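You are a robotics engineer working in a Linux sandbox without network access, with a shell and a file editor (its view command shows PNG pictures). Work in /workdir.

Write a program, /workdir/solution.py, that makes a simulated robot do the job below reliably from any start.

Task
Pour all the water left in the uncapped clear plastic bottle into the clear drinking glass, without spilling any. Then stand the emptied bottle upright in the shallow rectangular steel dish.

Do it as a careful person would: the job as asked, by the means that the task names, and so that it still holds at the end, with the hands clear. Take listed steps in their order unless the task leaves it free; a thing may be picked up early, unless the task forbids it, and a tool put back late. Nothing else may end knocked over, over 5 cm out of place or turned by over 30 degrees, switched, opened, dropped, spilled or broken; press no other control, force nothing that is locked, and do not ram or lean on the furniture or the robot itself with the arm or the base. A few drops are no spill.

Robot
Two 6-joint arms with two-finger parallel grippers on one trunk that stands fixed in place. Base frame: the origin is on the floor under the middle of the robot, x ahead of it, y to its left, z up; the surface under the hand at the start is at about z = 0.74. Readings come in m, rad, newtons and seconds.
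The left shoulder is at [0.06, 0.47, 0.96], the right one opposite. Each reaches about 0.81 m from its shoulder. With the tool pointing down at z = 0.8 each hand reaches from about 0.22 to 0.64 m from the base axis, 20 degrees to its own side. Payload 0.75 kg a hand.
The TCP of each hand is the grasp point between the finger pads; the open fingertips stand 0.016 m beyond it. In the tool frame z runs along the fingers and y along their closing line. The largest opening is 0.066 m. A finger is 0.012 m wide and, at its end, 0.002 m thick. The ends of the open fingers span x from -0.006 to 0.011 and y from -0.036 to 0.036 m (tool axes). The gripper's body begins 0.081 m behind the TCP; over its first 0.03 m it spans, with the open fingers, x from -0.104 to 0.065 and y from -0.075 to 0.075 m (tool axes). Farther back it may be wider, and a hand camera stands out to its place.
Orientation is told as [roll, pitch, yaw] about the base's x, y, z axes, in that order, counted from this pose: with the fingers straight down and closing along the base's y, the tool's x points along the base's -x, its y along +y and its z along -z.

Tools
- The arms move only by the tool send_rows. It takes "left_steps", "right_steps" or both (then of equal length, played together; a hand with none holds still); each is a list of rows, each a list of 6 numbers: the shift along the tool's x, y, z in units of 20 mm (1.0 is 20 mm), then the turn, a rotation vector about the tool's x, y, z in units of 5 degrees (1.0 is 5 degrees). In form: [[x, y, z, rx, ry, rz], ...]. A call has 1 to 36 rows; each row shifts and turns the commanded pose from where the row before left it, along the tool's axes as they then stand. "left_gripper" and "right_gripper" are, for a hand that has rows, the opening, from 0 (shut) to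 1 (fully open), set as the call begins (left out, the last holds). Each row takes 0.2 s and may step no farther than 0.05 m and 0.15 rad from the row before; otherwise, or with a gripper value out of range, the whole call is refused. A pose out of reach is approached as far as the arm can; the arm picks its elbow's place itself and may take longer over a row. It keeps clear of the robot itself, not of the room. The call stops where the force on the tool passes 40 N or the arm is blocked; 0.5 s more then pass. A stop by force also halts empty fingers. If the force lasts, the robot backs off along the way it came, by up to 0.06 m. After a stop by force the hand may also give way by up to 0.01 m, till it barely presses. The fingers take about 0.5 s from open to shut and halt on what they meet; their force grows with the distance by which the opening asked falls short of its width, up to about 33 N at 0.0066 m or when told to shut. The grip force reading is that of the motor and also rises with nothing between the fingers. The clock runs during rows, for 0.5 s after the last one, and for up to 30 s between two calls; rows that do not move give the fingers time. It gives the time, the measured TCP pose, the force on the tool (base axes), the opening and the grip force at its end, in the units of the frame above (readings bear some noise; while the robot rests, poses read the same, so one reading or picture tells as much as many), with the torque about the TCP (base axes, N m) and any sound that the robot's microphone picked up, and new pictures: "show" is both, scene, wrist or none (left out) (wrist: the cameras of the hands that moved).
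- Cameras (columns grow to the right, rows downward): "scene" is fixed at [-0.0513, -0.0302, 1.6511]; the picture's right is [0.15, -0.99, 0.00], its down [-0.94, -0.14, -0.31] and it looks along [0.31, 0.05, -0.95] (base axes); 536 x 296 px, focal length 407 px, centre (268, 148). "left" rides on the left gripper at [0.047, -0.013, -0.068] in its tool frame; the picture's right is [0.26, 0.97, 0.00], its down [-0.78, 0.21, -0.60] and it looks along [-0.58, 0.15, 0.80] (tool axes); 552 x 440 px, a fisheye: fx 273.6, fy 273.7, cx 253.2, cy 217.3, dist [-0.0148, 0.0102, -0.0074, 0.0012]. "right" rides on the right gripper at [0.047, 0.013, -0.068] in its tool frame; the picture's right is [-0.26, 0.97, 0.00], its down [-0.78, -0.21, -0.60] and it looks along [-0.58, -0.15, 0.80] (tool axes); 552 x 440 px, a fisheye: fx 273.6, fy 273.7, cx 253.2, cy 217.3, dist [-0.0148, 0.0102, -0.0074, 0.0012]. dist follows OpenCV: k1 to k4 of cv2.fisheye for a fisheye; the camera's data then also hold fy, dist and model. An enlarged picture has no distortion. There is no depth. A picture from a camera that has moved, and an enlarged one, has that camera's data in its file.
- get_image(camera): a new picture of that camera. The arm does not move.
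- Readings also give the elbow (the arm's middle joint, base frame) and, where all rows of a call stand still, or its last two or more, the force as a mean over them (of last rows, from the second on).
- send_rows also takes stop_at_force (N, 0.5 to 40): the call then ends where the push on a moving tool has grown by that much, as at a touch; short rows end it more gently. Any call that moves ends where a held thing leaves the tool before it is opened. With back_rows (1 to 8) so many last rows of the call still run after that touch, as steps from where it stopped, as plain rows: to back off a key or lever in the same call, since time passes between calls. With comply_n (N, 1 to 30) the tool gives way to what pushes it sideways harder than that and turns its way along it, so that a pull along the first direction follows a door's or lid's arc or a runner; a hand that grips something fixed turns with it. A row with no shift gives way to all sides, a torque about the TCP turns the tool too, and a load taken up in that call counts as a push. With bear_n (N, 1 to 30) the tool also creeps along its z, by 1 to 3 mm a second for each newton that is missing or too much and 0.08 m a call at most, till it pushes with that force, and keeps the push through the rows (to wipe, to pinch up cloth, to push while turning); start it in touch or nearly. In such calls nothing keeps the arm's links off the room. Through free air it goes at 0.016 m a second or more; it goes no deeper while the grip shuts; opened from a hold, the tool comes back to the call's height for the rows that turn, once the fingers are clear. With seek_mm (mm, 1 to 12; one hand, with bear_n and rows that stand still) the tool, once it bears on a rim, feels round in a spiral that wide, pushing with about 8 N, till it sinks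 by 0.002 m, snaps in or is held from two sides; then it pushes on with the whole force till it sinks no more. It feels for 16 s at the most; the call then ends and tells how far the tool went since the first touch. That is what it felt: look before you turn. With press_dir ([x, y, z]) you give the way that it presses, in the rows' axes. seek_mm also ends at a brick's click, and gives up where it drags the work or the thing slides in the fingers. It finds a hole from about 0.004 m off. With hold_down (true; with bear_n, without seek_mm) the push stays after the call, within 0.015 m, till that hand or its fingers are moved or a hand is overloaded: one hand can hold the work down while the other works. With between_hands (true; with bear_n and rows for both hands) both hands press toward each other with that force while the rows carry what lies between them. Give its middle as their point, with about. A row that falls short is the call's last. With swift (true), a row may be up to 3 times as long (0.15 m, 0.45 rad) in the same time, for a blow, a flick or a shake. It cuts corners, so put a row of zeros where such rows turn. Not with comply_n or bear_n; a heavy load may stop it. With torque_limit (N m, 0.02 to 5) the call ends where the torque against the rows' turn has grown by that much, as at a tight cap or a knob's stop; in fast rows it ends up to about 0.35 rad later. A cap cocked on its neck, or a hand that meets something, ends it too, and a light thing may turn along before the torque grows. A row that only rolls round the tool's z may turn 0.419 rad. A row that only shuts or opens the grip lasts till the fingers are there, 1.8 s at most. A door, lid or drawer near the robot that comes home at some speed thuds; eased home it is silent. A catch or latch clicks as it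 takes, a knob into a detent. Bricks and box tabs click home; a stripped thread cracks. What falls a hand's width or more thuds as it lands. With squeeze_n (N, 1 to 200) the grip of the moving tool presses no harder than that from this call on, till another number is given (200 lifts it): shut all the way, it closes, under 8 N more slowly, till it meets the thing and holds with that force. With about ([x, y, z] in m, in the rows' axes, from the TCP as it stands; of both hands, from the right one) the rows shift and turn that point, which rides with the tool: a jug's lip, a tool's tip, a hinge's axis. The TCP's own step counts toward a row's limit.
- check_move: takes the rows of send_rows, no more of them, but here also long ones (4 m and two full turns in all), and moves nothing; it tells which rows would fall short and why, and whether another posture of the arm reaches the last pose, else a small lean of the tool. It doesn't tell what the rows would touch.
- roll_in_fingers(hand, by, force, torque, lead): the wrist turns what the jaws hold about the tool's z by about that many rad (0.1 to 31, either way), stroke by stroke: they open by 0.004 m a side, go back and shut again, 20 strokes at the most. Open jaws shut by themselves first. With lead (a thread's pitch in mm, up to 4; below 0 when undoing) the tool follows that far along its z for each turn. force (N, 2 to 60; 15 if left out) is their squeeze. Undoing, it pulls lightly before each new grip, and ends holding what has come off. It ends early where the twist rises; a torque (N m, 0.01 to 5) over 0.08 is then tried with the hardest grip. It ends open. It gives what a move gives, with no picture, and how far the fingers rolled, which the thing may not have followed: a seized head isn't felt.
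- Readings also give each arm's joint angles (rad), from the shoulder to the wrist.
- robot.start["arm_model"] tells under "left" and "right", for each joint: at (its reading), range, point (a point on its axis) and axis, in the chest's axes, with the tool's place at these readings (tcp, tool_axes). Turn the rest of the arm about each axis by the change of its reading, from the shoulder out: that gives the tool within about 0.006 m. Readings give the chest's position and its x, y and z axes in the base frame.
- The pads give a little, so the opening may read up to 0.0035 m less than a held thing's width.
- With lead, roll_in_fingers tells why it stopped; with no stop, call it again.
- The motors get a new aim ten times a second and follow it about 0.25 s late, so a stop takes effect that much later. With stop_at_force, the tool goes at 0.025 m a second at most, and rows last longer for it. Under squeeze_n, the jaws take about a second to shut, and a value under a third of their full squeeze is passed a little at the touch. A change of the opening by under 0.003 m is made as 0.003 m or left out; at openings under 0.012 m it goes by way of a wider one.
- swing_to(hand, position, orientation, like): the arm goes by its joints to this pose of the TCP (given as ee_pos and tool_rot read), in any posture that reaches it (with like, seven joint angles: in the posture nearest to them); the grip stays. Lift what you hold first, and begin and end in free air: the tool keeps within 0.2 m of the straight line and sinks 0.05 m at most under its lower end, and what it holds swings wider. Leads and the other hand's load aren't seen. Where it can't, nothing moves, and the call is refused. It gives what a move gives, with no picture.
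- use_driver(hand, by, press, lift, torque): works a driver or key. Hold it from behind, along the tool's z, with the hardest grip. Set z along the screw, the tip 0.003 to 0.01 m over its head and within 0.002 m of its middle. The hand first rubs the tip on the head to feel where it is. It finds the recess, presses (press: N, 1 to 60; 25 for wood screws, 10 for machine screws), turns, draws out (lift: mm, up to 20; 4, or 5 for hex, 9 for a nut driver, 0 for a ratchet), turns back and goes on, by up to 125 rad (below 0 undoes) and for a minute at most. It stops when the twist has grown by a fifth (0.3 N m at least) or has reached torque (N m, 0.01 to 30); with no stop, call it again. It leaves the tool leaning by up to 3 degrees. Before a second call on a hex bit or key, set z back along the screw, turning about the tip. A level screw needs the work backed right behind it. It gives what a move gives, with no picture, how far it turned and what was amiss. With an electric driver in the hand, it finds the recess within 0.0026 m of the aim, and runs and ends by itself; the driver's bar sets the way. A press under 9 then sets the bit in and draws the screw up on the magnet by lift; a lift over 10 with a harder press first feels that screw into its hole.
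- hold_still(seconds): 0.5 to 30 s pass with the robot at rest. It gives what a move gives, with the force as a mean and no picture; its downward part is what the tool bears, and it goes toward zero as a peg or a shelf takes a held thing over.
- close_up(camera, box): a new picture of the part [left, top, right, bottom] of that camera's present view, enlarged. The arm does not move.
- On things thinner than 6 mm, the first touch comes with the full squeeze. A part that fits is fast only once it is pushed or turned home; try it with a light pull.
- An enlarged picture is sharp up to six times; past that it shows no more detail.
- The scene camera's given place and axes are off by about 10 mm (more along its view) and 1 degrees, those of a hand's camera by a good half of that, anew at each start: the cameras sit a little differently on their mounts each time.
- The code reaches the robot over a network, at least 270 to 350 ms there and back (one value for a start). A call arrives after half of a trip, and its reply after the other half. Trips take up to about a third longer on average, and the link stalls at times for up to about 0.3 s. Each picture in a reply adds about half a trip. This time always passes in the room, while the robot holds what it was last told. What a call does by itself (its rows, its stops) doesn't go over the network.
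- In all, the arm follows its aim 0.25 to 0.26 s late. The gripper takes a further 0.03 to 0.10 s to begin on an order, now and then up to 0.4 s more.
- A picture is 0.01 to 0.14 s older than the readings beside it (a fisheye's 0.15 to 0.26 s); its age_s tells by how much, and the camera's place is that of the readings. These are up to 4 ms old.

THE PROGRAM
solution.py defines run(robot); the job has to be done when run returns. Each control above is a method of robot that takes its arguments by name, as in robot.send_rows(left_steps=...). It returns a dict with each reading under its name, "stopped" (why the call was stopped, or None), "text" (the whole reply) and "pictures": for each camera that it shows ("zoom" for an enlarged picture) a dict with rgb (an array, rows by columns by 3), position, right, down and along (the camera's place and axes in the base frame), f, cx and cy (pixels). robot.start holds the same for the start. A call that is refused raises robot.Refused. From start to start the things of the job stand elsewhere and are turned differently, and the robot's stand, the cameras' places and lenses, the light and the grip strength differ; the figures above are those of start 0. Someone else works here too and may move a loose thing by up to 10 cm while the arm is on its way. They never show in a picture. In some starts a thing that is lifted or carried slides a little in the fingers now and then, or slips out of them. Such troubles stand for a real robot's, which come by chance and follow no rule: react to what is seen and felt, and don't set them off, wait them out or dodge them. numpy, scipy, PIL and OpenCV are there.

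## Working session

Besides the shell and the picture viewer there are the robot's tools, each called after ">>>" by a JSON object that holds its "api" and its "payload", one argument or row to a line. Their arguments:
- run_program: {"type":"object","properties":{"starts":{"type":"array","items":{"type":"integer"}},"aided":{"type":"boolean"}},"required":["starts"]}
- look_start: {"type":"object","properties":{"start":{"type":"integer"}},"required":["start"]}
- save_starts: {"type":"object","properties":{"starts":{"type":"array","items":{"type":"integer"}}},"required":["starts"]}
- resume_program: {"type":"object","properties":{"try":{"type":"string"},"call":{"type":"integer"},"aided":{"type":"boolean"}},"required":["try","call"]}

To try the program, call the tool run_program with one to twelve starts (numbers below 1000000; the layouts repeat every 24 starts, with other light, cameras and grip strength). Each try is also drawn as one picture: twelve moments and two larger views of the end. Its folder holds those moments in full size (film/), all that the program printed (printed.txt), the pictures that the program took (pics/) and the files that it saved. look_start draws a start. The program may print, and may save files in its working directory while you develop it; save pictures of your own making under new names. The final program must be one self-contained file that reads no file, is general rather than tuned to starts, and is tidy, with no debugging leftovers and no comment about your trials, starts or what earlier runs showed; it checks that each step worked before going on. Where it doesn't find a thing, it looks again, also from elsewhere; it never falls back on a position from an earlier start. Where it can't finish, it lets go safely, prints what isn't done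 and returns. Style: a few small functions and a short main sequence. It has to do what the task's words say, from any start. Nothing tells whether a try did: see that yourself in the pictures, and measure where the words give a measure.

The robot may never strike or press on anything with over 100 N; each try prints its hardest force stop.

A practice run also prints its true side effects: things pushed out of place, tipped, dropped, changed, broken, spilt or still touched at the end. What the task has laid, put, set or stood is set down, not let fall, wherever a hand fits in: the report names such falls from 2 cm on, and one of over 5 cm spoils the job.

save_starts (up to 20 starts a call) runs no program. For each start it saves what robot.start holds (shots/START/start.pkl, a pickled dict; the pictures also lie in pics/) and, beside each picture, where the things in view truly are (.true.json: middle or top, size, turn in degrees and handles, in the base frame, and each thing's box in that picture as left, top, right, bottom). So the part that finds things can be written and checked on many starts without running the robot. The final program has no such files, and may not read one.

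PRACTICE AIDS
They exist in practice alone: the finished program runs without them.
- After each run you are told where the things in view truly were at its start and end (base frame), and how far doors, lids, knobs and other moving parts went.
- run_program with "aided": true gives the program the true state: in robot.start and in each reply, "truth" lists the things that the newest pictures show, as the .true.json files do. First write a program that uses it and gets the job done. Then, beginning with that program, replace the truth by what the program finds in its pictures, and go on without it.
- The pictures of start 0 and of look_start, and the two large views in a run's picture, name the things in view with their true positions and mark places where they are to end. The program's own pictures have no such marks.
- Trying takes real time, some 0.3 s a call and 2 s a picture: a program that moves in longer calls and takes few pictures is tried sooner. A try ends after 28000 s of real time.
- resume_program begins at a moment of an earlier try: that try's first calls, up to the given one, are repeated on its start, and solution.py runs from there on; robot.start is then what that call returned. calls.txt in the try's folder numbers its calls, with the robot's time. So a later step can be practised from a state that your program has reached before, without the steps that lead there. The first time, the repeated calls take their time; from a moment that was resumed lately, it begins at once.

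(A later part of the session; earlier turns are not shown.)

>>> {"api": "run_program", "payload": {
  "starts": [8,9,10,11,14,15,16,17,18,20],
  "aided": true
}}

```text
start 8: the program ran to its end; ended at 212 s after 114 calls; force stops 0; side effects: none; picture: runs/012_start8/film.png
truly, at the start (base frame, m): water bottle middle [0.251, -0.052, 0.846], turned 120.0 degrees; tumbler middle [0.376, 0.183, 0.786], turned 127.0 degrees; steel parts dish top [0.423, -0.14, 0.742], turned -79.0 degrees; steel parts dish middle [0.423, -0.14, 0.75], turned -79.0 degrees; kitchen scale tare button middle [0.479, 0.285, 0.759], slid to -0.0 (shut 0.0, open 0.002); elevator stick middle [0.582, 0.053, 0.81], turned to 0.0 degrees (shut 0.0, open 26.0); rudder gimbal middle [0.582, 0.147, 0.777], turned to 0.0 degrees (shut 0.0, open 26.0); radio transmitter middle [0.584, 0.1, 0.768], turned -90.0 degrees; aileron gimbal middle [0.582, 0.053, 0.777], turned to 0.0 degrees (shut 0.0, open 26.0); cell checker middle [0.53, -0.11, 0.749], turned -90.0 degrees; lid middle [0.35, 0.45, 0.746], turned -90.0 degrees
truly, at the end (base frame, m): water bottle middle [0.422, -0.143, 0.849], turned 127.0 degrees; tumbler middle [0.376, 0.183, 0.786], turned 127.0 degrees; steel parts dish top [0.423, -0.14, 0.742], turned -79.0 degrees; steel parts dish middle [0.423, -0.14, 0.75], turned -79.0 degrees; checker step key middle [0.512, -0.138, 0.759], slid to -0.0 (shut 0.0, open 0.002); elevator stick middle [0.582, 0.053, 0.81], turned to 0.0 degrees (shut 0.0, open 26.0); cell checker middle [0.53, -0.11, 0.749], turned -90.0 degrees; aileron gimbal middle [0.582, 0.053, 0.777], turned to 0.0 degrees (shut 0.0, open 26.0); three-cell battery pack middle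 [0.528, -0.345, 0.754], turned -76.0 degrees; checker lead middle [0.599, -0.15, 0.743]; radio transmitter middle [0.584, 0.1, 0.768], turned -90.0 degrees; four-cell battery pack middle [0.6, -0.33, 0.754], turned -99.0 degrees; checker plug middle [0.629, -0.206, 0.745], turned 175.0 degrees; rudder gimbal middle [0.582, 0.147, 0.777], turned to 0.0 degrees (shut 0.0, open 26.0); three-cell battery pack middle [0.67, -0.31, 0.754], turned -86.0 degrees
truly, parts that move: kitchen scale tare button slides from 0 (shut) to 2 (open) mm: -0 at the start, -0 to -0 on the way, -0 at the end; elevator stick turns from 0 (shut) to 26 (open) degrees: 0 at the start, 0 to 0 on the way, 0 at the end; rudder gimbal turns from 0 (shut) to 26 (open) degrees: 0 at the start, 0 to 0 on the way, 0 at the end; aileron gimbal turns from 0 (shut) to 26 (open) degrees: 0 at the start, 0 to 0 on the way, 0 at the end; steel box latch turns from 0 (shut) to 110 (open) degrees: -0 at the start, -0 to -0 on the way, -0 at the end; throttle stick turns from -26 (shut) to 26 (open) degrees: -26 at the start, -26 to -26 on the way, -26 at the end; transmitter power switch slides from 0 (shut) to 10 (open) mm: 0 at the start, 0 to 0 on the way, 0 at the end; checker step key slides from 0 (shut) to 2 (open) mm: -0 at the start, -0 to -0 on the way, -0 at the end

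start 9: the program ran to its end; ended at 212 s after 118 calls; force stops 0; side effects: none; picture: runs/012_start9/film.png
truly, at the start (base frame, m): water bottle middle [0.274, 0.013, 0.846], turned 156.0 degrees; tumbler middle [0.405, 0.105, 0.786], turned 129.0 degrees; steel parts dish top [0.285, -0.162, 0.742], turned -104.0 degrees; steel parts dish middle [0.285, -0.162, 0.75], turned -104.0 degrees; cell checker middle [0.58, -0.16, 0.749], turned -90.0 degrees; kitchen scale tare button middle [0.529, 0.235, 0.759], slid to -0.0 (shut 0.0, open 0.002); lid middle [0.4, 0.4, 0.746], turned -90.0 degrees; elevator stick middle [0.632, 0.003, 0.81], turned to 0.0 degrees (shut 0.0, open 26.0); three-cell battery pack middle [0.578, -0.396, 0.754], turned -76.0 degrees; checker lead middle [0.649, -0.2, 0.743]; radio transmitter middle [0.634, 0.05, 0.768], turned -90.0 degrees; rudder gimbal middle [0.632, 0.097, 0.777], turned to 0.0 degrees (shut 0.0, open 26.0); aileron gimbal middle [0.632, 0.003, 0.777], turned to 0.0 degrees (shut 0.0, open 26.0); checker plug middle [0.679, -0.256, 0.745], turned 175.0 degrees; four-cell battery pack middle [0.65, -0.381, 0.754], turned -99.0 degrees; kitchen scale middle [0.615, 0.29, 0.749], turned -90.0 degrees
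truly, at the end (base frame, m): water bottle middle [0.287, -0.162, 0.849], turned 180.0 degrees; tumbler middle [0.405, 0.105, 0.786], turned 129.0 degrees; steel parts dish top [0.285, -0.162, 0.742], turned -104.0 degrees; steel parts dish middle [0.285, -0.162, 0.75], turned -104.0 degrees
truly, parts that move: kitchen scale tare button slides from 0 (shut) to 2 (open) mm: -0 at the start, -0 to -0 on the way, -0 at the end; elevator stick turns from 0 (shut) to 26 (open) degrees: 0 at the start, 0 to 0 on the way, 0 at the end; rudder gimbal turns from 0 (shut) to 26 (open) degrees: 0 at the start, 0 to 0 on the way, 0 at the end; aileron gimbal turns from 0 (shut) to 26 (open) degrees: 0 at the start, 0 to 0 on the way, 0 at the end; checker step key slides from 0 (shut) to 2 (open) mm: -0 at the start, -0 to -0 on the way, -0 at the end; steel box latch turns from 0 (shut) to 110 (open) degrees: -0 at the start, -0 to -0 on the way, -0 at the end; throttle stick turns from -26 (shut) to 26 (open) degrees: -26 at the start, -26 to -26 on the way, -26 at the end; transmitter power switch slides from 0 (shut) to 10 (open) mm: 0 at the start, 0 to 0 on the way, 0 at the end

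start 10: the program ran to its end; ended at 203 s after 109 calls; force stops 0; side effects: none; picture: runs/012_start10/film.png
truly, at the start (base frame, m): water bottle middle [0.504, 0.051, 0.846], turned -114.0 degrees; tumbler middle [0.339, 0.272, 0.786], turned 17.0 degrees; steel parts dish top [0.342, -0.166, 0.742], turned 13.0 degrees; steel parts dish middle [0.342, -0.166, 0.75], turned 13.0 degrees; cell checker middle [0.63, -0.11, 0.749], turned -90.0 degrees; elevator stick middle [0.682, 0.053, 0.81], turned to 0.0 degrees (shut 0.0, open 26.0); kitchen scale tare button middle [0.579, 0.285, 0.759], slid to -0.0 (shut 0.0, open 0.002); aileron gimbal middle [0.682, 0.053, 0.777], turned to 0.0 degrees (shut 0.0, open 26.0)
truly, at the end (base frame, m): water bottle middle [0.343, -0.159, 0.849], turned -126.0 degrees; tumbler middle [0.339, 0.272, 0.786], turned 17.0 degrees; steel parts dish top [0.342, -0.166, 0.742], turned 13.0 degrees; steel parts dish middle [0.342, -0.166, 0.75], turned 13.0 degrees; checker step key middle [0.612, -0.138, 0.759], slid to -0.0 (shut 0.0, open 0.002)
truly, parts that move: elevator stick turns from 0 (shut) to 26 (open) degrees: 0 at the start, 0 to 0 on the way, 0 at the end; kitchen scale tare button slides from 0 (shut) to 2 (open) mm: -0 at the start, -0 to -0 on the way, -0 at the end; aileron gimbal turns from 0 (shut) to 26 (open) degrees: 0 at the start, 0 to 0 on the way, 0 at the end; throttle stick turns from -26 (shut) to 26 (open) degrees: -26 at the start, -26 to -26 on the way, -26 at the end; transmitter power switch slides from 0 (shut) to 10 (open) mm: 0 at the start, 0 to 0 on the way, 0 at the end; rudder gimbal turns from 0 (shut) to 26 (open) degrees: 0 at the start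, 0 to 0 on the way, 0 at the end; steel box latch turns from 0 (shut) to 110 (open) degrees: -0 at the start, -0 to -0 on the way, -0 at the end; motor hold switch turns from -18 (shut) to 18 (open) degrees: 18 at the start, 18 to 18 on the way, 18 at the end

start 11: the program ran to its end; ended at 205 s after 106 calls; force stops 0; side effects: none; picture: runs/012_start11/film.png
truly, at the start (base frame, m): water bottle middle [0.344, 0.044, 0.846], turned -101.0 degrees; tumbler middle [0.407, 0.161, 0.786], turned -96.0 degrees; steel parts dish top [0.425, -0.112, 0.742], turned 130.0 degrees; steel parts dish middle [0.425, -0.112, 0.75], turned 130.0 degrees; cell checker middle [0.63, -0.11, 0.749], turned -90.0 degrees; elevator stick middle [0.682, 0.053, 0.81], turned to 0.0 degrees (shut 0.0, open 26.0); aileron gimbal middle [0.682, 0.053, 0.777], turned to 0.0 degrees (shut 0.0, open 26.0); kitchen scale tare button middle [0.579, 0.285, 0.759], slid to -0.0 (shut 0.0, open 0.002)
truly, at the end (base frame, m): water bottle middle [0.425, -0.109, 0.849], turned -84.0 degrees; tumbler middle [0.407, 0.161, 0.786], turned -96.0 degrees; steel parts dish top [0.425, -0.112, 0.742], turned 130.0 degrees; steel parts dish middle [0.425, -0.112, 0.75], turned 130.0 degrees; checker step key middle [0.612, -0.138, 0.759], slid to -0.0 (shut 0.0, open 0.002); elevator stick middle [0.682, 0.053, 0.81], turned to 0.0 degrees (shut 0.0, open 26.0); cell checker middle [0.63, -0.11, 0.749], turned -90.0 degrees; three-cell battery pack middle [0.628, -0.345, 0.754], turned -76.0 degrees; aileron gimbal middle [0.682, 0.053, 0.777], turned to 0.0 degrees (shut 0.0, open 26.0); radio transmitter middle [0.684, 0.1, 0.768], turned -90.0 degrees
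truly, parts that move: elevator stick turns from 0 (shut) to 26 (open) degrees: 0 at the start, 0 to 0 on the way, 0 at the end; aileron gimbal turns from 0 (shut) to 26 (open) degrees: 0 at the start, 0 to 0 on the way, 0 at the end; kitchen scale tare button slides from 0 (shut) to 2 (open) mm: -0 at the start, -0 to -0 on the way, -0 at the end; rudder gimbal turns from 0 (shut) to 26 (open) degrees: 0 at the start, 0 to 0 on the way, 0 at the end; checker step key slides from 0 (shut) to 2 (open) mm: -0 at the start, -0 to -0 on the way, -0 at the end; steel box latch turns from 0 (shut) to 110 (open) degrees: -0 at the start, -0 to -0 on the way, -0 at the end; steel box lid turns from 0 (shut) to 100 (open) degrees: -0 at the start, -0 to -0 on the way, -0 at the end; transmitter power switch slides from 0 (shut) to 10 (open) mm: 0 at the start, 0 to 0 on the way, 0 at the end

start 14: the program ran to its end; ended at 316 s after 177 calls; force stops 0; side effects: none; picture: runs/012_start14/film.png
truly, at the start (base frame, m): water bottle middle [0.304, 0.041, 0.846], turned -2.0 degrees; tumbler middle [0.228, 0.185, 0.786], turned 173.0 degrees; steel parts dish top [0.345, -0.14, 0.742], turned -113.0 degrees; steel parts dish middle [0.345, -0.14, 0.75], turned -113.0 degrees; kitchen scale tare button middle [0.479, 0.285, 0.759], slid to -0.0 (shut 0.0, open 0.002); throttle stick middle [0.568, 0.147, 0.806], turned to -26.0 degrees (shut -26.0, open 26.0); rudder gimbal middle [0.582, 0.147, 0.777], turned to 0.0 degrees (shut 0.0, open 26.0); radio transmitter middle [0.584, 0.1, 0.768], turned -90.0 degrees; checker step key middle [0.512, -0.138, 0.759], slid to -0.0 (shut 0.0, open 0.002); lid middle [0.35, 0.45, 0.746], turned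 -90.0 degrees; kitchen scale middle [0.565, 0.34, 0.749], turned -90.0 degrees; aileron gimbal middle [0.582, 0.053, 0.777], turned to 0.0 degrees (shut 0.0, open 26.0); cell checker middle [0.53, -0.11, 0.749], turned -90.0 degrees; steel box latch middle [0.695, 0.23, 0.817], turned to -0.0 degrees (shut 0.0, open 110.0)
truly, at the end (base frame, m): water bottle middle [0.346, -0.14, 0.849], turned 26.0 degrees; tumbler middle [0.228, 0.185, 0.786], turned 174.0 degrees; steel parts dish top [0.345, -0.14, 0.742], turned -113.0 degrees; steel parts dish middle [0.345, -0.14, 0.75], turned -113.0 degrees; checker step key middle [0.512, -0.138, 0.759], slid to -0.0 (shut 0.0, open 0.002); cell checker middle [0.53, -0.11, 0.749], turned -90.0 degrees; three-cell battery pack middle [0.528, -0.345, 0.754], turned -76.0 degrees; aileron gimbal middle [0.582, 0.053, 0.777], turned to 0.0 degrees (shut 0.0, open 26.0); throttle stick middle [0.568, 0.147, 0.806], turned to -26.0 degrees (shut -26.0, open 26.0); radio transmitter middle [0.584, 0.1, 0.768], turned -90.0 degrees; checker lead middle [0.599, -0.15, 0.743]
truly, parts that move: kitchen scale tare button slides from 0 (shut) to 2 (open) mm: -0 at the start, -0 to -0 on the way, -0 at the end; throttle stick turns from -26 (shut) to 26 (open) degrees: -26 at the start, -26 to -26 on the way, -26 at the end; rudder gimbal turns from 0 (shut) to 26 (open) degrees: 0 at the start, 0 to 0 on the way, 0 at the end; checker step key slides from 0 (shut) to 2 (open) mm: -0 at the start, -0 to -0 on the way, -0 at the end; aileron gimbal turns from 0 (shut) to 26 (open) degrees: 0 at the start, 0 to 0 on the way, 0 at the end; steel box latch turns from 0 (shut) to 110 (open) degrees: -0 at the start, -0 to -0 on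 the way, -0 at the end; transmitter power switch slides from 0 (shut) to 10 (open) mm: 0 at the start, 0 to 0 on the way, 0 at the end; elevator stick turns from 0 (shut) to 26 (open) degrees: 0 at the start, 0 to 0 on the way, 0 at the end

start 15: the program ran to its end; ended at 215 s after 120 calls; force stops 0; side effects: spilled 7 ml or g; spilled 7 ml, and the words allow no drop; something was spilt; picture: runs/012_start15/film.png
truly, at the start (base frame, m): water bottle middle [0.367, -0.015, 0.846], turned -33.0 degrees; tumbler middle [0.325, 0.175, 0.786], turned 9.0 degrees; steel parts dish top [0.318, -0.184, 0.742], turned -160.0 degrees; steel parts dish middle [0.318, -0.184, 0.75], turned -160.0 degrees; throttle stick middle [0.568, 0.147, 0.806], turned to -26.0 degrees (shut -26.0, open 26.0); checker step key middle [0.512, -0.138, 0.759], slid to -0.0 (shut 0.0, open 0.002); elevator stick middle [0.582, 0.053, 0.81], turned to 0.0 degrees (shut 0.0, open 26.0); cell checker middle [0.53, -0.11, 0.749], turned -90.0 degrees; radio transmitter middle [0.584, 0.1, 0.768], turned -90.0 degrees; kitchen scale tare button middle [0.479, 0.285, 0.759], slid to -0.0 (shut 0.0, open 0.002); rudder gimbal middle [0.582, 0.147, 0.777], turned to 0.0 degrees (shut 0.0, open 26.0); aileron gimbal middle [0.582, 0.053, 0.777], turned to 0.0 degrees (shut 0.0, open 26.0); three-cell battery pack middle [0.528, -0.345, 0.754], turned -76.0 degrees; checker lead middle [0.599, -0.15, 0.743]; checker plug middle [0.629, -0.206, 0.745], turned 175.0 degrees; kitchen scale middle [0.565, 0.34, 0.749], turned -90.0 degrees
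truly, at the end (base frame, m): water bottle middle [0.321, -0.18, 0.849], turned -38.0 degrees; tumbler middle [0.325, 0.175, 0.786], turned 9.0 degrees; steel parts dish top [0.318, -0.184, 0.742], turned -160.0 degrees; steel parts dish middle [0.318, -0.184, 0.75], turned -160.0 degrees; cell checker middle [0.53, -0.11, 0.749], turned -90.0 degrees; three-cell battery pack middle [0.528, -0.345, 0.754], turned -76.0 degrees; elevator stick middle [0.582, 0.053, 0.81], turned to 0.0 degrees (shut 0.0, open 26.0)
truly, parts that move: throttle stick turns from -26 (shut) to 26 (open) degrees: -26 at the start, -26 to -26 on the way, -26 at the end; checker step key slides from 0 (shut) to 2 (open) mm: -0 at the start, -0 to -0 on the way, -0 at the end; elevator stick turns from 0 (shut) to 26 (open) degrees: 0 at the start, 0 to 0 on the way, 0 at the end; kitchen scale tare button slides from 0 (shut) to 2 (open) mm: -0 at the start, -0 to -0 on the way, -0 at the end; rudder gimbal turns from 0 (shut) to 26 (open) degrees: 0 at the start, 0 to 0 on the way, 0 at the end; aileron gimbal turns from 0 (shut) to 26 (open) degrees: 0 at the start, 0 to 0 on the way, 0 at the end; steel box latch turns from 0 (shut) to 110 (open) degrees: -0 at the start, -0 to -0 on the way, -0 at the end; left case latch turns from 0 (shut) to 146 (open) degrees: 146 at the start, 146 to 146 on the way, 146 at the end

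start 16: the program ran to its end; ended at 211 s after 108 calls; force stops 0; side effects: none; picture: runs/012_start16/film.png
truly, at the start (base frame, m): water bottle middle [0.341, 0.068, 0.846], turned -129.0 degrees; tumbler middle [0.407, 0.363, 0.786], turned -151.0 degrees; steel parts dish top [0.307, -0.188, 0.742], turned -13.0 degrees; steel parts dish middle [0.307, -0.188, 0.75], turned -13.0 degrees; cell checker middle [0.58, -0.11, 0.749], turned -90.0 degrees; elevator stick middle [0.632, 0.053, 0.81], turned to 0.0 degrees (shut 0.0, open 26.0); aileron gimbal middle [0.632, 0.053, 0.777], turned to 0.0 degrees (shut 0.0, open 26.0); kitchen scale tare button middle [0.529, 0.285, 0.759], slid to -0.0 (shut 0.0, open 0.002); radio transmitter middle [0.634, 0.1, 0.768], turned -90.0 degrees; lid middle [0.4, 0.45, 0.746], turned -90.0 degrees; rudder gimbal middle [0.632, 0.147, 0.777], turned to 0.0 degrees (shut 0.0, open 26.0); checker lead middle [0.649, -0.15, 0.743]
truly, at the end (base frame, m): water bottle middle [0.31, -0.185, 0.849], turned -124.0 degrees; tumbler middle [0.407, 0.363, 0.786], turned -151.0 degrees; steel parts dish top [0.307, -0.188, 0.742], turned -13.0 degrees; steel parts dish middle [0.307, -0.188, 0.75], turned -13.0 degrees
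truly, parts that move: elevator stick turns from 0 (shut) to 26 (open) degrees: 0 at the start, 0 to 0 on the way, 0 at the end; aileron gimbal turns from 0 (shut) to 26 (open) degrees: 0 at the start, 0 to 0 on the way, 0 at the end; kitchen scale tare button slides from 0 (shut) to 2 (open) mm: -0 at the start, -0 to -0 on the way, -0 at the end; rudder gimbal turns from 0 (shut) to 26 (open) degrees: 0 at the start, 0 to 0 on the way, 0 at the end; steel box latch turns from 0 (shut) to 110 (open) degrees: -0 at the start, -0 to -0 on the way, -0 at the end; checker step key slides from 0 (shut) to 2 (open) mm: -0 at the start, -0 to -0 on the way, -0 at the end; steel box lid turns from 0 (shut) to 100 (open) degrees: -0 at the start, -0 to -0 on the way, -0 at the end; transmitter power switch slides from 0 (shut) to 10 (open) mm: 0 at the start, 0 to 0 on the way, 0 at the end

start 17: the program ran to its end; ended at 217 s after 116 calls; force stops 0; side effects: none; picture: runs/012_start17/film.png
truly, at the start (base frame, m): water bottle middle [0.256, 0.033, 0.846], turned -161.0 degrees; tumbler middle [0.333, 0.296, 0.786], turned 27.0 degrees; steel parts dish top [0.305, -0.235, 0.742], turned -104.0 degrees; steel parts dish middle [0.305, -0.235, 0.75], turned -104.0 degrees; cell checker middle [0.53, -0.11, 0.749], turned -90.0 degrees; elevator stick middle [0.582, 0.053, 0.81], turned to 0.0 degrees (shut 0.0, open 26.0); aileron gimbal middle [0.582, 0.053, 0.777], turned to 0.0 degrees (shut 0.0, open 26.0); kitchen scale tare button middle [0.479, 0.285, 0.759], slid to -0.0 (shut 0.0, open 0.002); checker lead middle [0.599, -0.15, 0.743]; radio transmitter middle [0.584, 0.1, 0.768], turned -90.0 degrees; three-cell battery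 pack middle [0.528, -0.345, 0.754], turned -76.0 degrees; rudder gimbal middle [0.582, 0.147, 0.777], turned to 0.0 degrees (shut 0.0, open 26.0); checker plug middle [0.629, -0.206, 0.745], turned 175.0 degrees; lid middle [0.35, 0.45, 0.746], turned -90.0 degrees
truly, at the end (base frame, m): water bottle middle [0.31, -0.217, 0.849], turned -116.0 degrees; tumbler middle [0.333, 0.296, 0.786], turned 27.0 degrees; steel parts dish top [0.305, -0.235, 0.742], turned -104.0 degrees; steel parts dish middle [0.305, -0.235, 0.75], turned -104.0 degrees; cell checker middle [0.53, -0.11, 0.749], turned -90.0 degrees; three-cell battery pack middle [0.528, -0.345, 0.754], turned -76.0 degrees
truly, parts that move: elevator stick turns from 0 (shut) to 26 (open) degrees: 0 at the start, 0 to 0 on the way, 0 at the end; aileron gimbal turns from 0 (shut) to 26 (open) degrees: 0 at the start, 0 to 0 on the way, 0 at the end; kitchen scale tare button slides from 0 (shut) to 2 (open) mm: -0 at the start, -0 to -0 on the way, -0 at the end; rudder gimbal turns from 0 (shut) to 26 (open) degrees: 0 at the start, 0 to 0 on the way, 0 at the end; steel box latch turns from 0 (shut) to 110 (open) degrees: -0 at the start, -0 to -0 on the way, -0 at the end; throttle stick turns from -26 (shut) to 26 (open) degrees: -26 at the start, -26 to -26 on the way, -26 at the end; transmitter power switch slides from 0 (shut) to 10 (open) mm: 0 at the start, 0 to 0 on the way, 0 at the end; left case latch turns from 0 (shut) to 146 (open) degrees: 146 at the start, 146 to 146 on the way, 146 at the end

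start 18: the program ran to its end; ended at 222 s after 118 calls; force stops 0; side effects: none; picture: runs/012_start18/film.png
truly, at the start (base frame, m): water bottle middle [0.236, 0.021, 0.846], turned 80.0 degrees; tumbler middle [0.317, 0.312, 0.786], turned -164.0 degrees; steel parts dish top [0.299, -0.213, 0.742], turned 46.0 degrees; steel parts dish middle [0.299, -0.213, 0.75], turned 46.0 degrees; throttle stick middle [0.568, 0.147, 0.806], turned to -26.0 degrees (shut -26.0, open 26.0); cell checker middle [0.53, -0.11, 0.749], turned -90.0 degrees; kitchen scale tare button middle [0.479, 0.285, 0.759], slid to -0.0 (shut 0.0, open 0.002); elevator stick middle [0.582, 0.053, 0.81], turned to 0.0 degrees (shut 0.0, open 26.0); rudder gimbal middle [0.582, 0.147, 0.777], turned to 0.0 degrees (shut 0.0, open 26.0); radio transmitter middle [0.584, 0.1, 0.768], turned -90.0 degrees
truly, at the end (base frame, m): water bottle middle [0.3, -0.21, 0.849], turned 97.0 degrees; tumbler middle [0.317, 0.312, 0.786], turned -164.0 degrees; steel parts dish top [0.299, -0.213, 0.742], turned 46.0 degrees; steel parts dish middle [0.299, -0.213, 0.75], turned 46.0 degrees; cell checker middle [0.53, -0.11, 0.749], turned -90.0 degrees
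truly, parts that move: throttle stick turns from -26 (shut) to 26 (open) degrees: -26 at the start, -26 to -26 on the way, -26 at the end; kitchen scale tare button slides from 0 (shut) to 2 (open) mm: -0 at the start, -0 to -0 on the way, -0 at the end; elevator stick turns from 0 (shut) to 26 (open) degrees: 0 at the start, 0 to 0 on the way, 0 at the end; rudder gimbal turns from 0 (shut) to 26 (open) degrees: 0 at the start, 0 to 0 on the way, 0 at the end; steel box latch turns from 0 (shut) to 110 (open) degrees: -0 at the start, -0 to -0 on the way, -0 at the end; transmitter power switch slides from 0 (shut) to 10 (open) mm: 0 at the start, 0 to 0 on the way, 0 at the end; aileron gimbal turns from 0 (shut) to 26 (open) degrees: 0 at the start, 0 to 0 on the way, 0 at the end; motor hold switch turns from -18 (shut) to 18 (open) degrees: 18 at the start, 18 to 18 on the way, 18 at the end

start 20: the program ran to its end; ended at 214 s after 114 calls; force stops 0; side effects: none; picture: runs/012_start20/film.png
truly, at the start (base frame, m): water bottle middle [0.291, 0.116, 0.846], turned -154.0 degrees; tumbler middle [0.247, 0.224, 0.786], turned 100.0 degrees; steel parts dish top [0.365, -0.207, 0.742], turned -180.0 degrees; steel parts dish middle [0.365, -0.207, 0.75], turned -180.0 degrees; cell checker middle [0.53, -0.11, 0.749], turned -90.0 degrees; elevator stick middle [0.582, 0.053, 0.81], turned to 0.0 degrees (shut 0.0, open 26.0); aileron gimbal middle [0.582, 0.053, 0.777], turned to 0.0 degrees (shut 0.0, open 26.0); radio transmitter middle [0.584, 0.1, 0.768], turned -90.0 degrees; checker lead middle [0.599, -0.15, 0.743]; rudder gimbal middle [0.582, 0.147, 0.777], turned to 0.0 degrees (shut 0.0, open 26.0); checker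 plug middle [0.629, -0.206, 0.745], turned 175.0 degrees; three-cell battery pack middle [0.528, -0.346, 0.754], turned -76.0 degrees; kitchen scale tare button middle [0.479, 0.285, 0.759], slid to -0.0 (shut 0.0, open 0.002)
truly, at the end (base frame, m): water bottle middle [0.363, -0.205, 0.849], turned -136.0 degrees; tumbler middle [0.247, 0.224, 0.786], turned 100.0 degrees; steel parts dish top [0.365, -0.207, 0.742], turned -180.0 degrees; steel parts dish middle [0.365, -0.207, 0.75], turned -180.0 degrees; cell checker middle [0.53, -0.11, 0.749], turned -90.0 degrees; elevator stick middle [0.582, 0.053, 0.81], turned to 0.0 degrees (shut 0.0, open 26.0); checker lead middle [0.599, -0.15, 0.743]; three-cell battery pack middle [0.528, -0.346, 0.754], turned -76.0 degrees; aileron gimbal middle [0.582, 0.053, 0.777], turned to 0.0 degrees (shut 0.0, open 26.0)
truly, parts that move: elevator stick turns from 0 (shut) to 26 (open) degrees: 0 at the start, 0 to 0 on the way, 0 at the end; aileron gimbal turns from 0 (shut) to 26 (open) degrees: 0 at the start, 0 to 0 on the way, 0 at the end; rudder gimbal turns from 0 (shut) to 26 (open) degrees: 0 at the start, 0 to 0 on the way, 0 at the end; kitchen scale tare button slides from 0 (shut) to 2 (open) mm: -0 at the start, -0 to -0 on the way, -0 at the end; steel box latch turns from 0 (shut) to 110 (open) degrees: -0 at the start, -0 to -0 on the way, -0 at the end; throttle stick turns from -26 (shut) to 26 (open) degrees: -26 at the start, -26 to -26 on the way, -26 at the end; transmitter power switch slides from 0 (shut) to 10 (open) mm: 0 at the start, 0 to 0 on the way, 0 at the end; left case latch turns from 0 (shut) to 146 (open) degrees: 146 at the start, 146 to 146 on the way, 146 at the end
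```

```bash
cd /workdir/dev/v1; python rep.py 012; wc -l *.py
```

```text
012_start8 end [-1. -3. 99.] 0 min [0.49, 0.7, 0.65] n 7 7 2 
      69.8 l clasp 35; 83.0 slide 35>30 bring_over; 89.4 STOP pour/tip_out/tip stopped in row 3 (left hand): the held thing left the tool; the comman; 89.4 slide 30>23 tip_out/tip; 110.6 slide 23>21 tip_out/tip
012_start9 end [ 2.  0. 99.] 0 min [0.49, 0.7, 0.58] n 7 7 3 
      67.0 l clasp 43; 72.1 l clasp 40
012_start10 end [ 1.  7. 99.] 0 min [0.56, 0.73, 0.63] n 6 7 2 
      64.3 l clasp 36; 84.5 slide 36>34 tip_out/tip; 89.4 slide 34>29 tip_out/tip; 156.5 slide 27>22 tip_out/tip
012_start11 end [ 0.  3. 99.] 0 min [0.5, 0.71, 0.63] n 6 6 2 
      66.3 l clasp 33; 72.3 l clasp 38
012_start14 end [ 1.  0. 99.] 0 min [0.46, 0.63, 0.65] n 6 7 2 
      63.6 l clasp 34; 67.7 STOP pour/pick_up stopped in row 4 (left hand): the held thing left the tool; the comman; 67.7 slide 34>0 pick_up; 106.0 l clasp 35; 108.6 STOP pour/pick_up stopped in row 5 (left hand): the held thing left the tool; the comman; 108.6 slide 35>21 pick_up; 143.3 l clasp 35; 145.2 slide 35>21 pick_up; 181.2 l clasp 34; 190.8 slide 34>31 bring_over
012_start15 end [ 3.  4. 99.] 0 min [0.57, 0.7, 0.62] n 8 7 2 
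      76.1 l clasp 36; 99.6 slide 36>31 tip_out/tip
012_start16 end [ 3.  3. 99.] 0 min [0.47, 0.74, 0.66] n 6 7 2 
      66.3 l clasp 37; 169.1 slide 34>31 bring_over
012_start17 end [ 5. 18. 99.] 0 min [0.53, 0.7, 0.69] n 7 7 2 
      73.6 l clasp 33; 78.9 l clasp 38
012_start18 end [ 1.  3. 99.] 0 min [0.53, 0.74, 0.71] n 7 7 3 
      74.0 l clasp 39
012_start20 end [-2.  2. 99.] 0 min [0.44, 0.7, 0.68] n 7 7 2 
      73.5 l clasp 38
   85 a_base.py
  171 b_arm.py
  174 c_vision.py
  321 d_steps.py
   39 ev.py
  751 final.py
   18 plan2.py
   27 plan_test.py
   26 rep.py
   14 show.py
   10 t1.py
   22 t10.py
   29 t11.py
   11 t2.py
   15 t3.py
   16 t4.py
   13 t5.py
   11 t6.py
   12 t7.py
   21 t8.py
   12 t9.py
   19 vis.py
   73 z_harness.py
 1890 total
```

```bash
cd /workdir/dev/v1; cat a_base.py b_arm.py
```

```text
"""Pour the bottle's water into the glass, then stand the bottle in the dish.

One hand holds the bottle from the side, just under its neck, and pours by
rolling the wrist. The other hand is the eye: its camera measures the bottle
against the glass or the dish, which cancels the errors of the arms' readings.
"""
from collections import namedtuple
from contextlib import suppress
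from itertools import product

import cv2
import numpy as np
from scipy.spatial.transform import Rotation

UP = np.array([0.0, 0.0, 1.0])
FINGERS_DOWN = np.diag([-1.0, 1.0, -1.0])
TABLE = 0.74
STAND_EDGE = 0.19       # the robot's own stand ends before this x
GRIP = 0.18             # height of the grip above the bottle's foot
NECK = 0.033            # from the grip to the mouth
CARRY = 1.09            # grip height at which the foot clears the glass
DIP = np.radians(25)    # dip of the fingers at which their camera sees the whole bottle
LEVEL_POSTURE = [0.9, 0.3, 2.1, 0.0, -0.8, 0.0]
LOOK_POSTURE = [0.9, 0.2, 1.3, 0.0, 1.2, 0.0]
PARK_POSTURE = np.array([0.1, -0.2, 1.7, 0.0, 0.5, 0.0])

Pose = namedtuple("Pose", "p R")


class Failed(Exception):
    """A step could not be done."""


# ---------------------------------------------------------------- geometry

def unit(vector):
    return vector / np.linalg.norm(vector, axis=-1, keepdims=True)


def turn(vector):
    """Rotation matrix of a rotation vector."""
    return cv2.Rodrigues(np.asarray(vector, float))[0]


def turn_of(matrix):
    return Rotation.from_matrix(matrix).as_rotvec()


def turn_between(a, b):
    """The least rotation that takes the unit vector a to b."""
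    return turn(np.cross(a, b) / np.sinc(np.arccos(np.clip(a @ b, -1, 1)) / np.pi))


def at_height(point, z):
    return np.array([point[0], point[1], z])


def apart(a, b):
    """Distance between two places, seen from above."""
    return np.linalg.norm((a - b)[:2])


def level(heading):
    """Tool axes with level fingers and the camera underneath."""
    ahead = np.array([np.cos(heading), np.sin(heading), 0.0])
    return np.column_stack([-UP, np.cross(UP, ahead), ahead])


def camera_axes(picture):
    return np.column_stack([picture[key] for key in ("right", "down", "along")])


def project(picture, points):
    """Pixels of base-frame points, as complex numbers column + i * row."""
    local = (points - picture["position"]) @ camera_axes(picture)
    across = local[..., 0] + 1j * local[..., 1]
    if "dist" in picture:
        angle = np.arctan2(abs(across), local[..., 2])
        bend = np.polyval([*picture["dist"][::-1], 1.0], angle ** 2)
        across *= angle * bend / (abs(across) + 1e-9)
    else:
        across /= np.maximum(local[..., 2], 1e-3)
    return picture["f"] * across + complex(picture["cx"], picture["cy"])


# ---------------------------------------------------------------- the arms

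class Arm:
    """One arm, moved along joint paths with its friction lag made up for."""

    def __init__(self, robot, side):
        self.robot, self.side = robot, side
        self.inward = -1 if side == "left" else 1
        model, chest = robot.start["arm_model"][side], robot.start["chest position"]
        moving = np.ptp(model["range"], axis=1) > 0
        self.zero, self.limits, self.axes, self.points = (
            np.array(model[key])[moving] for key in ("at", "range", "axis", "point"))
        self.points += chest
        self.tool = Pose(np.add(model["tcp"], chest),
                         turn(turn_of(np.transpose(model["tool_axes"]))))
        self.moving = moving
        self.lag = np.zeros((2, 6))
        self.rising = np.zeros(6, int)
        self.read(robot.start)
        self.sent = Pose(self.p, self.R)
        self.picked_at = None
        picture = robot.start["pictures"][side]
        self.mount = Pose(self.R.T @ (picture["position"] - self.p),
                          turn(turn_of(self.R.T @ camera_axes(picture))))

    def read(self, reply):
        self.p = np.array(reply[self.side + "_ee_pos"])
        angles = reply[self.side + "_tool_rot"]
        self.R = Rotation.from_euler("xyz", angles).as_matrix() @ FINGERS_DOWN
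        self.q = np.array(reply[self.side + "_joint angles"])[self.moving]
        self.width = reply[self.side + "_width"]

    def forward(self, q):
        """The tool's pose at the joint angles q, and each joint's point and axis."""
        R, shift, joints = np.eye(3), np.zeros(3), []
        for angle, point, axis in zip(q - self.zero, self.points, self.axes):
            joints.append((R @ point + shift, R @ axis))
            step = turn(unit(axis) * angle)
            shift, R = shift + R @ (point - step @ point), R @ step
        return Pose(R @ self.tool.p + shift, R @ self.tool.R), np.array(joints)

    def solve(self, pose, q):
        """Joint angles near q that reach the pose, or None."""
        for _ in range(40):
            now, joints = self.forward(q)
            miss = np.r_[pose.p - now.p, 0.2 * turn_of(pose.R @ now.R.T)]
            if np.linalg.norm(miss) < 1e-4:
                return np.array(q)
            points, axes = joints[:, 0], joints[:, 1]
            J = np.hstack([np.cross(axes, now.p - points), 0.2 * axes])
            step = J @ np.linalg.solve(J.T @ J + 1e-5 * np.eye(6), miss)
            q = np.clip(q + step * min(1, 0.4 / abs(step).max()), *self.limits.T)
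        return None

    def joints_for(self, pose, q):
        q = self.solve(pose, q)
        if q is None:
            raise Failed(f"the {self.side} arm can't reach a place that it needs")
        return q

    def ease(self, poses, q):
        """How far (rad) the poses keep from joint limits, singularities and the stand."""
        least = 0.4
        for pose in poses:
            q = self.solve(pose, q)
            if q is None:
                return -1.0
            wrist = self.forward(q)[1][4, 0]
            housing = pose.p + pose.R @ [-0.1, 0.0, -0.1]
            least = min(least, *(q - self.limits[:, 0]), *(self.limits[:, 1] - q), abs(q[4]),
                        5 * (np.linalg.norm((wrist - self.points[0])[:2]) - 0.17),
                        5 * max(housing[0] - STAND_EDGE + 0.04, housing[2] - 0.84))
        return least

    def swing(self, q):
        """Go to the joint angles q through free air; by way of parking if the wrist bends over."""
        if q[4] * self.q[4] < 0 and q is not PARK_POSTURE:
            self.park()
        like = np.zeros(len(self.moving))
        like[self.moving] = q
        rising = (q > self.q).astype(int)
        pose = self.forward(q + self.lag[rising, range(6)])[0]
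        angles = Rotation.from_matrix(pose.R @ FINGERS_DOWN).as_euler("xyz")
        self.read(self.robot.swing_to(hand=self.side, position=pose.p.tolist(),
                                      orientation=angles.tolist(), like=like.tolist()))
        self.sent, self.rising = pose, rising
        self.learn_lag()

    def park(self):
        if abs(self.q - PARK_POSTURE).max() > 0.1:
            self.swing(PARK_POSTURE)

    def learn_lag(self):
        sent, reached = self.solve(self.sent, self.q), self.solve(Pose(self.p, self.R), self.q)
        if sent is not None and reached is not None and abs(self.q[4]) > 0.2:
            self.lag[self.rising, range(6)] = np.clip(sent - reached, -0.06, 0.06)

    def send(self, poses, **options):
        """Command the poses, one a row. False if the robot stopped on the way."""
        rows = []
        for pose in poses:
            row = np.r_[self.sent.R.T @ (pose.p - self.sent.p) / 0.02,
                        turn_of(self.sent.R.T @ pose.R) / np.radians(5)]
            parts = int(max(np.linalg.norm(row[:3]) / 2.4, np.linalg.norm(row[3:]) / 1.6)) + 1
            for k in range(parts):
                back = turn(-row[3:] * np.radians(5) * k / parts)
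                rows.append((np.r_[back @ row[:3], row[3:]] / parts).tolist())
            self.sent = pose
        for first in range(0, len(rows), 36):
            reply = self.robot.send_rows(**{self.side + "_steps": rows[first:first + 36]}, **options)
            self.read(reply)
            if reply["stopped"]:
                self.sent = Pose(self.p, self.R)
                if "left the tool" not in reply["stopped"]:
                    raise Failed(f"the {self.side} arm was stopped: {reply['stopped']}")
                return False
        return True

    def lead(self, poses):
        """The poses to command: each joint is led by its lag in the way that it turns."""
        last = q = self.joints_for(Pose(self.p, self.R), self.q)
        for pose in poses + poses[-1:]:
            q = self.joints_for(pose, q)
            moved = abs(q - last) > 0.004
            self.rising = np.where(moved, q > last, self.rising)
            last = np.where(moved, q, last)
            yield self.forward(q + self.lag[self.rising, range(6)])[0]

    def follow(self, poses):
        """Pass through the poses in free air, and make sure of the last one."""
        for path in (poses, poses[-1:]):
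            if not self.send(list(self.lead(path))):
                return
            self.learn_lag()
            miss = np.linalg.norm(self.p - poses[-1].p)
            if miss < 0.006:
                return
        if miss > 0.025:
            raise Failed(f"the {self.side} arm did not get where it was sent")

    def move(self, p, R, step=0.02):
        """Go straight to a pose, by at most step (m) a row."""
        twist = turn_of(R @ self.R.T)
        count = int(max(np.linalg.norm(p - self.p), 0.25 * np.linalg.norm(twist)) / step) + 1
        self.follow([Pose(self.p + (p - self.p) * k, turn(twist * k) @ self.R)
                     for k in np.linspace(0, 1, count + 1)[1:]])

    def fingers(self, opening):
        self.send(list(self.lead([Pose(self.p, self.R)] * 3)), **{self.side + "_gripper": opening})

    def aim(self, point, bearing, elevation, distance):
        """The tool pose that shows the point in the part of the picture the fingers leave free."""
        sight = turn(UP * bearing) @ [np.cos(elevation), 0.0, -np.sin(elevation)]
        right = unit(np.cross(UP, sight))
        view = np.column_stack([right, np.cross(sight, right), sight])
        R = view @ turn([-np.radians(27), 0, 0]) @ self.mount.R.T
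        return Pose(point - distance * sight - R @ self.mount.p, R)

    def zoom(self, points):
        """An enlarged picture of what lies round the points."""
        lens, axes = self.robot.start["pictures"][self.side], self.R @ self.mount.R
        pixels = project({**lens, "position": self.p + self.R @ self.mount.p,
                          **dict(zip(("right", "down", "along"), axes.T))}, points)
        corners = np.column_stack([pixels.real, pixels.imag])
        size = np.array(lens["rgb"].shape[1::-1])
        low = np.clip(corners.min(axis=0) - 12, 0, size - 41)
        high = np.clip(corners.max(axis=0) + 12, low + 40, size - 1)
        box = [int(value) for value in (*low, *high)]
        return self.robot.close_up(camera=self.side, box=box)["pictures"]["zoom"]
```

```bash
cd /workdir/dev/v1; cat c_vision.py
```

```text
# ---------------------------------------------------------------- seeing

GREY, YELLOW, GREEN = range(3)
Thing = namedtuple("Thing", "name height round outline blur least_match turns")


def curve(colour, points, weight):
    """Rows of (start, end, colour, weight), one for each piece of an edge."""
    count = len(points) - 1
    return np.c_[points[:-1], points[1:], np.full((count, 2), [colour, weight / count])]


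def circle(colour, radius, z, weight, span=np.pi):
    angles = np.linspace(-span, span, int(20 * span))
    points = np.c_[radius * np.cos(angles), radius * np.sin(angles), np.full(len(angles), z)]
    return curve(colour, points, weight)


def rectangle(length, width, z, weight):
    corners = np.array([[1, 1], [-1, 1], [-1, -1], [1, -1], [1, 1]]) * [length / 2, width / 2]
    return np.vstack([curve(GREY, np.linspace([*a, z], [*b, z], 22), weight / 4)
                      for a, b in zip(corners, corners[1:])])


def flanks(low, high, weight):
    """The two sides of a round body, seen from its x axis, between two (radius, z)."""
    return np.vstack([curve(GREY, np.linspace([0.002, side * low[0], low[1]],
                                              [0.002, side * high[0], high[1]], 16), weight / 2)
                      for side in (-1, 1)])


# Origins: the grip on the bottle's axis, the middle of the glass's rim, the dish's floor.
BOTTLE = Thing("bottle", GRIP, round=True, blur=0.0005, least_match=0.38,
               turns=[[lean, 0, 0] for lean in (-0.16, -0.08, 0, 0.08, 0.16)],
               outline=np.vstack([circle(YELLOW, 0.0148, 0.2 - GRIP, 0.28),
                                  circle(GREY, 0.032, 0.1113 - GRIP, 0.28),
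                                  circle(GREEN, 0.032, 0.1115 - GRIP, 0.12, span=1.4),
                                  circle(GREEN, 0.032, 0.063 - GRIP, 0.14, span=1.4),
                                  flanks((0.0318, 0.064 - GRIP), (0.0318, 0.112 - GRIP), 0.18)]))
GLASS = Thing("glass", 0.092, round=True, blur=0.001, least_match=0.52, turns=[[0, 0, 0]],
              outline=np.vstack([circle(GREY, 0.0388, -0.0015, 0.85),
                                 flanks((0.037, -0.05), (0.0395, -0.005), 0.15)]))
DISH = Thing("dish", 0.002, round=False, blur=0.0013, least_match=0.5,
             turns=[[0, 0, yaw] for yaw in np.radians(range(0, 180, 10))],
             outline=np.vstack([rectangle(0.117, 0.0875, 0.0165, 0.85),
                                rectangle(0.12, 0.09, -0.003, 0.15)]))
THINGS = BOTTLE, GLASS, DISH


def edge_map(layer, faint):
    """How surely each pixel lies on an edge, with twice the edge's direction as phase."""
    down, right = np.gradient(layer)
    along = down - 1j * right
    return along ** 2 / (abs(along) ** 2 + faint ** 2)


def edge_maps(picture):
    """Maps of the sharp edges in grey, of yellow, and of the edges of green."""
    image = cv2.GaussianBlur(picture["rgb"].astype(np.float32), (0, 0), 0.7) + 12
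    red, green, blue = np.moveaxis(np.log(image), 2, 0)
    tint = np.minimum(red, green) - blue - abs(red - green)
    leaf = green - np.maximum(red, blue)
    return np.array([edge_map(green - cv2.GaussianBlur(green, (0, 0), 2), 0.015),
                     np.clip((tint - np.median(tint) - 0.15) / 0.3, 0, 1),
                     edge_map(np.maximum(leaf - np.median(leaf), 0.05), 0.03)], np.complex64)


def soften(picture, maps, place, blur):
    """The maps blurred by as many pixels as the length blur (m) takes up at the place."""
    pixels = max(blur * picture["f"] / np.linalg.norm(place - picture["position"]), 0.7)
    pairs = maps.view(np.float32).reshape(*maps.shape, 2)
    soft = np.array([cv2.GaussianBlur(pair, (0, 0), pixels) for pair in pairs])
    return soft.view(np.complex64)[..., 0]


def match(picture, maps, outline, places, turns):
    """The share of the outline that lies on like edges, for each of the poses."""
    starts, ends = (project(picture, places[:, None] + outline[:, k:k + 3] @ turns.swapaxes(1, 2))
                    for k in (0, 3))
    colours, weights = outline[:, 6].astype(int), outline[:, 7]
    middle = (starts + ends) / 2
    rows, columns = np.rint(middle.imag).astype(int), np.rint(middle.real).astype(int)
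    inside = (rows >= 0) & (rows < maps.shape[1]) & (columns >= 0) & (columns < maps.shape[2])
    edges = maps[colours, rows * inside, columns * inside] * inside
    way = np.exp(-2j * np.angle(ends - starts) * (colours != YELLOW))
    return (edges * way).real @ weights / weights.sum()


def facing(picture, places, axis):
    """Axes for things at these places: z along the axis and x toward the camera."""
    side = unit(np.cross(axis, picture["position"] - places))
    return np.stack([np.cross(side, axis), side, np.broadcast_to(axis, side.shape)], axis=-1)


def fit(picture, maps, thing, guess, shift, lean):
    """The thing's best pose within about shift (m) and lean (rad) of the guess, and its match.

    Clouds of trial poses, begun at several ranges, contract on ever sharper maps.
    """
    random = np.random.default_rng(0)
    R = facing(picture, guess.p, guess.R[:, 2]) if thing.round else guess.R
    pivot = thing.outline[:, :3].mean(axis=0)
    centre = guess.p + R @ pivot
    sight = centre - picture["position"]
    spread = np.diag([shift] * 3 + [lean, lean, 0 if thing.round else lean]) ** 2
    spread[:3, :3] += np.outer(sight, sight) * 0.02 ** 2
    cost = 0.003 / np.repeat([0.06 * np.linalg.norm(sight), lean], 3) ** 2
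    clouds = [(np.r_[sight * nearer, 0, 0, 0], spread) for nearer in np.linspace(-0.08, 0.08, 5)]
    for blur in np.geomspace(shift / 2 + thing.blur, thing.blur, 4):
        soft, shares = soften(picture, maps, centre, blur), []
        for k, (mean, spread) in enumerate(clouds):
            for _ in range(5):
                tries = random.multivariate_normal(mean, spread, 150, check_valid="ignore")
                turns = R @ Rotation.from_rotvec(tries[:, 3:]).as_matrix()
                places = centre + tries[:, :3] - turns @ pivot
                matches = match(picture, soft, thing.outline, places, turns) - tries ** 2 @ cost
                best = tries[np.argsort(-matches)[:20]]
                spread = 0.3 * spread + 0.7 * (best - mean).T @ (best - mean) / len(best)
                mean = best.mean(axis=0)
            clouds[k] = mean, spread
            shares.append(matches.max())
    mean = clouds[np.argmax(shares)][0]
    R = R @ turn(mean[3:])
    return Pose(centre + mean[:3] - R @ pivot, R), max(shares)


def search(picture, maps, thing, guess, reach):
    """The likeliest poses of the thing within reach (m) of the guess, from a coarse grid."""
    sight = guess.p - picture["position"]
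    distance, view = np.linalg.norm(sight), facing(picture, guess.p + UP, unit(sight))
    span = 1.5 * reach + 0.03
    steps = [np.arange(-span, span, distance * share) for share in (0.011, 0.011, 0.07)]
    offsets = np.stack(np.meshgrid(*steps), axis=-1).reshape(-1, 3) @ view.T
    places = guess.p + offsets[(abs(offsets) < [reach, reach, 0.04]).all(axis=1)]
    rays, axes = unit(places - picture["position"]), facing(picture, places, guess.R[:, 2])
    soft = soften(picture, maps, guess.p, 0.006 * distance)
    turns = [turn(vector) for vector in thing.turns]
    parts = np.array_split(np.arange(len(places)), len(places) // 1000 + 1)
    matches = np.hstack([[match(picture, soft, thing.outline[::3], places[part], axes[part] @ R)
                          for R in turns] for part in parts])
    for _ in range(4):
        j, k = np.unravel_index(np.argmax(matches), matches.shape)
        yield Pose(places[k], axes[k] @ turns[j])
        matches[:, np.linalg.norm(rays - rays[k], axis=1) < 0.035] = -1


def surround(thing, pose, margin):
    """Points that enclose the thing with a margin (m), of at most 0.04 m up and down."""
    points = pose.p + thing.outline[:, :3] @ pose.R.T
    steps = np.diag([margin, margin, min(margin, 0.04)])
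    return np.vstack([points + step for step in (*steps, *-steps)])


def spot(eye, thing, guess, reach):
    """The thing's pose within reach (m) of the guess, from where the eye is now, or None."""
    picture = eye.zoom(surround(thing, guess, reach))
    maps = edge_maps(picture)
    fits = [fit(picture, maps, thing, pose, 0.004, 0.06)
            for pose in search(picture, maps, thing, guess, reach)]
    for pose, share in sorted(fits, key=lambda found: -found[1])[:2]:
        if share > 0.6 * thing.least_match:
            picture = eye.zoom(surround(thing, pose, 0.01))
            pose, share = fit(picture, edge_maps(picture), thing, pose, 0.002, 0.04)
            near = (abs(pose.p - guess.p) < [reach + 0.03, reach + 0.03, 0.06]).all()
            if near and share > thing.least_match and pose.R[:, 2] @ guess.R[:, 2] > 0.93:
                return pose
    return None


def still_there(eye, thing, pose):
    """Whether the thing is where the eye, unmoved since, has seen it."""
    picture = eye.zoom(surround(thing, pose, 0.01))
    maps = soften(picture, edge_maps(picture), pose.p, 0.001)
    return match(picture, maps, thing.outline, pose.p[None], pose.R[None])[0] > thing.least_match / 2
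```

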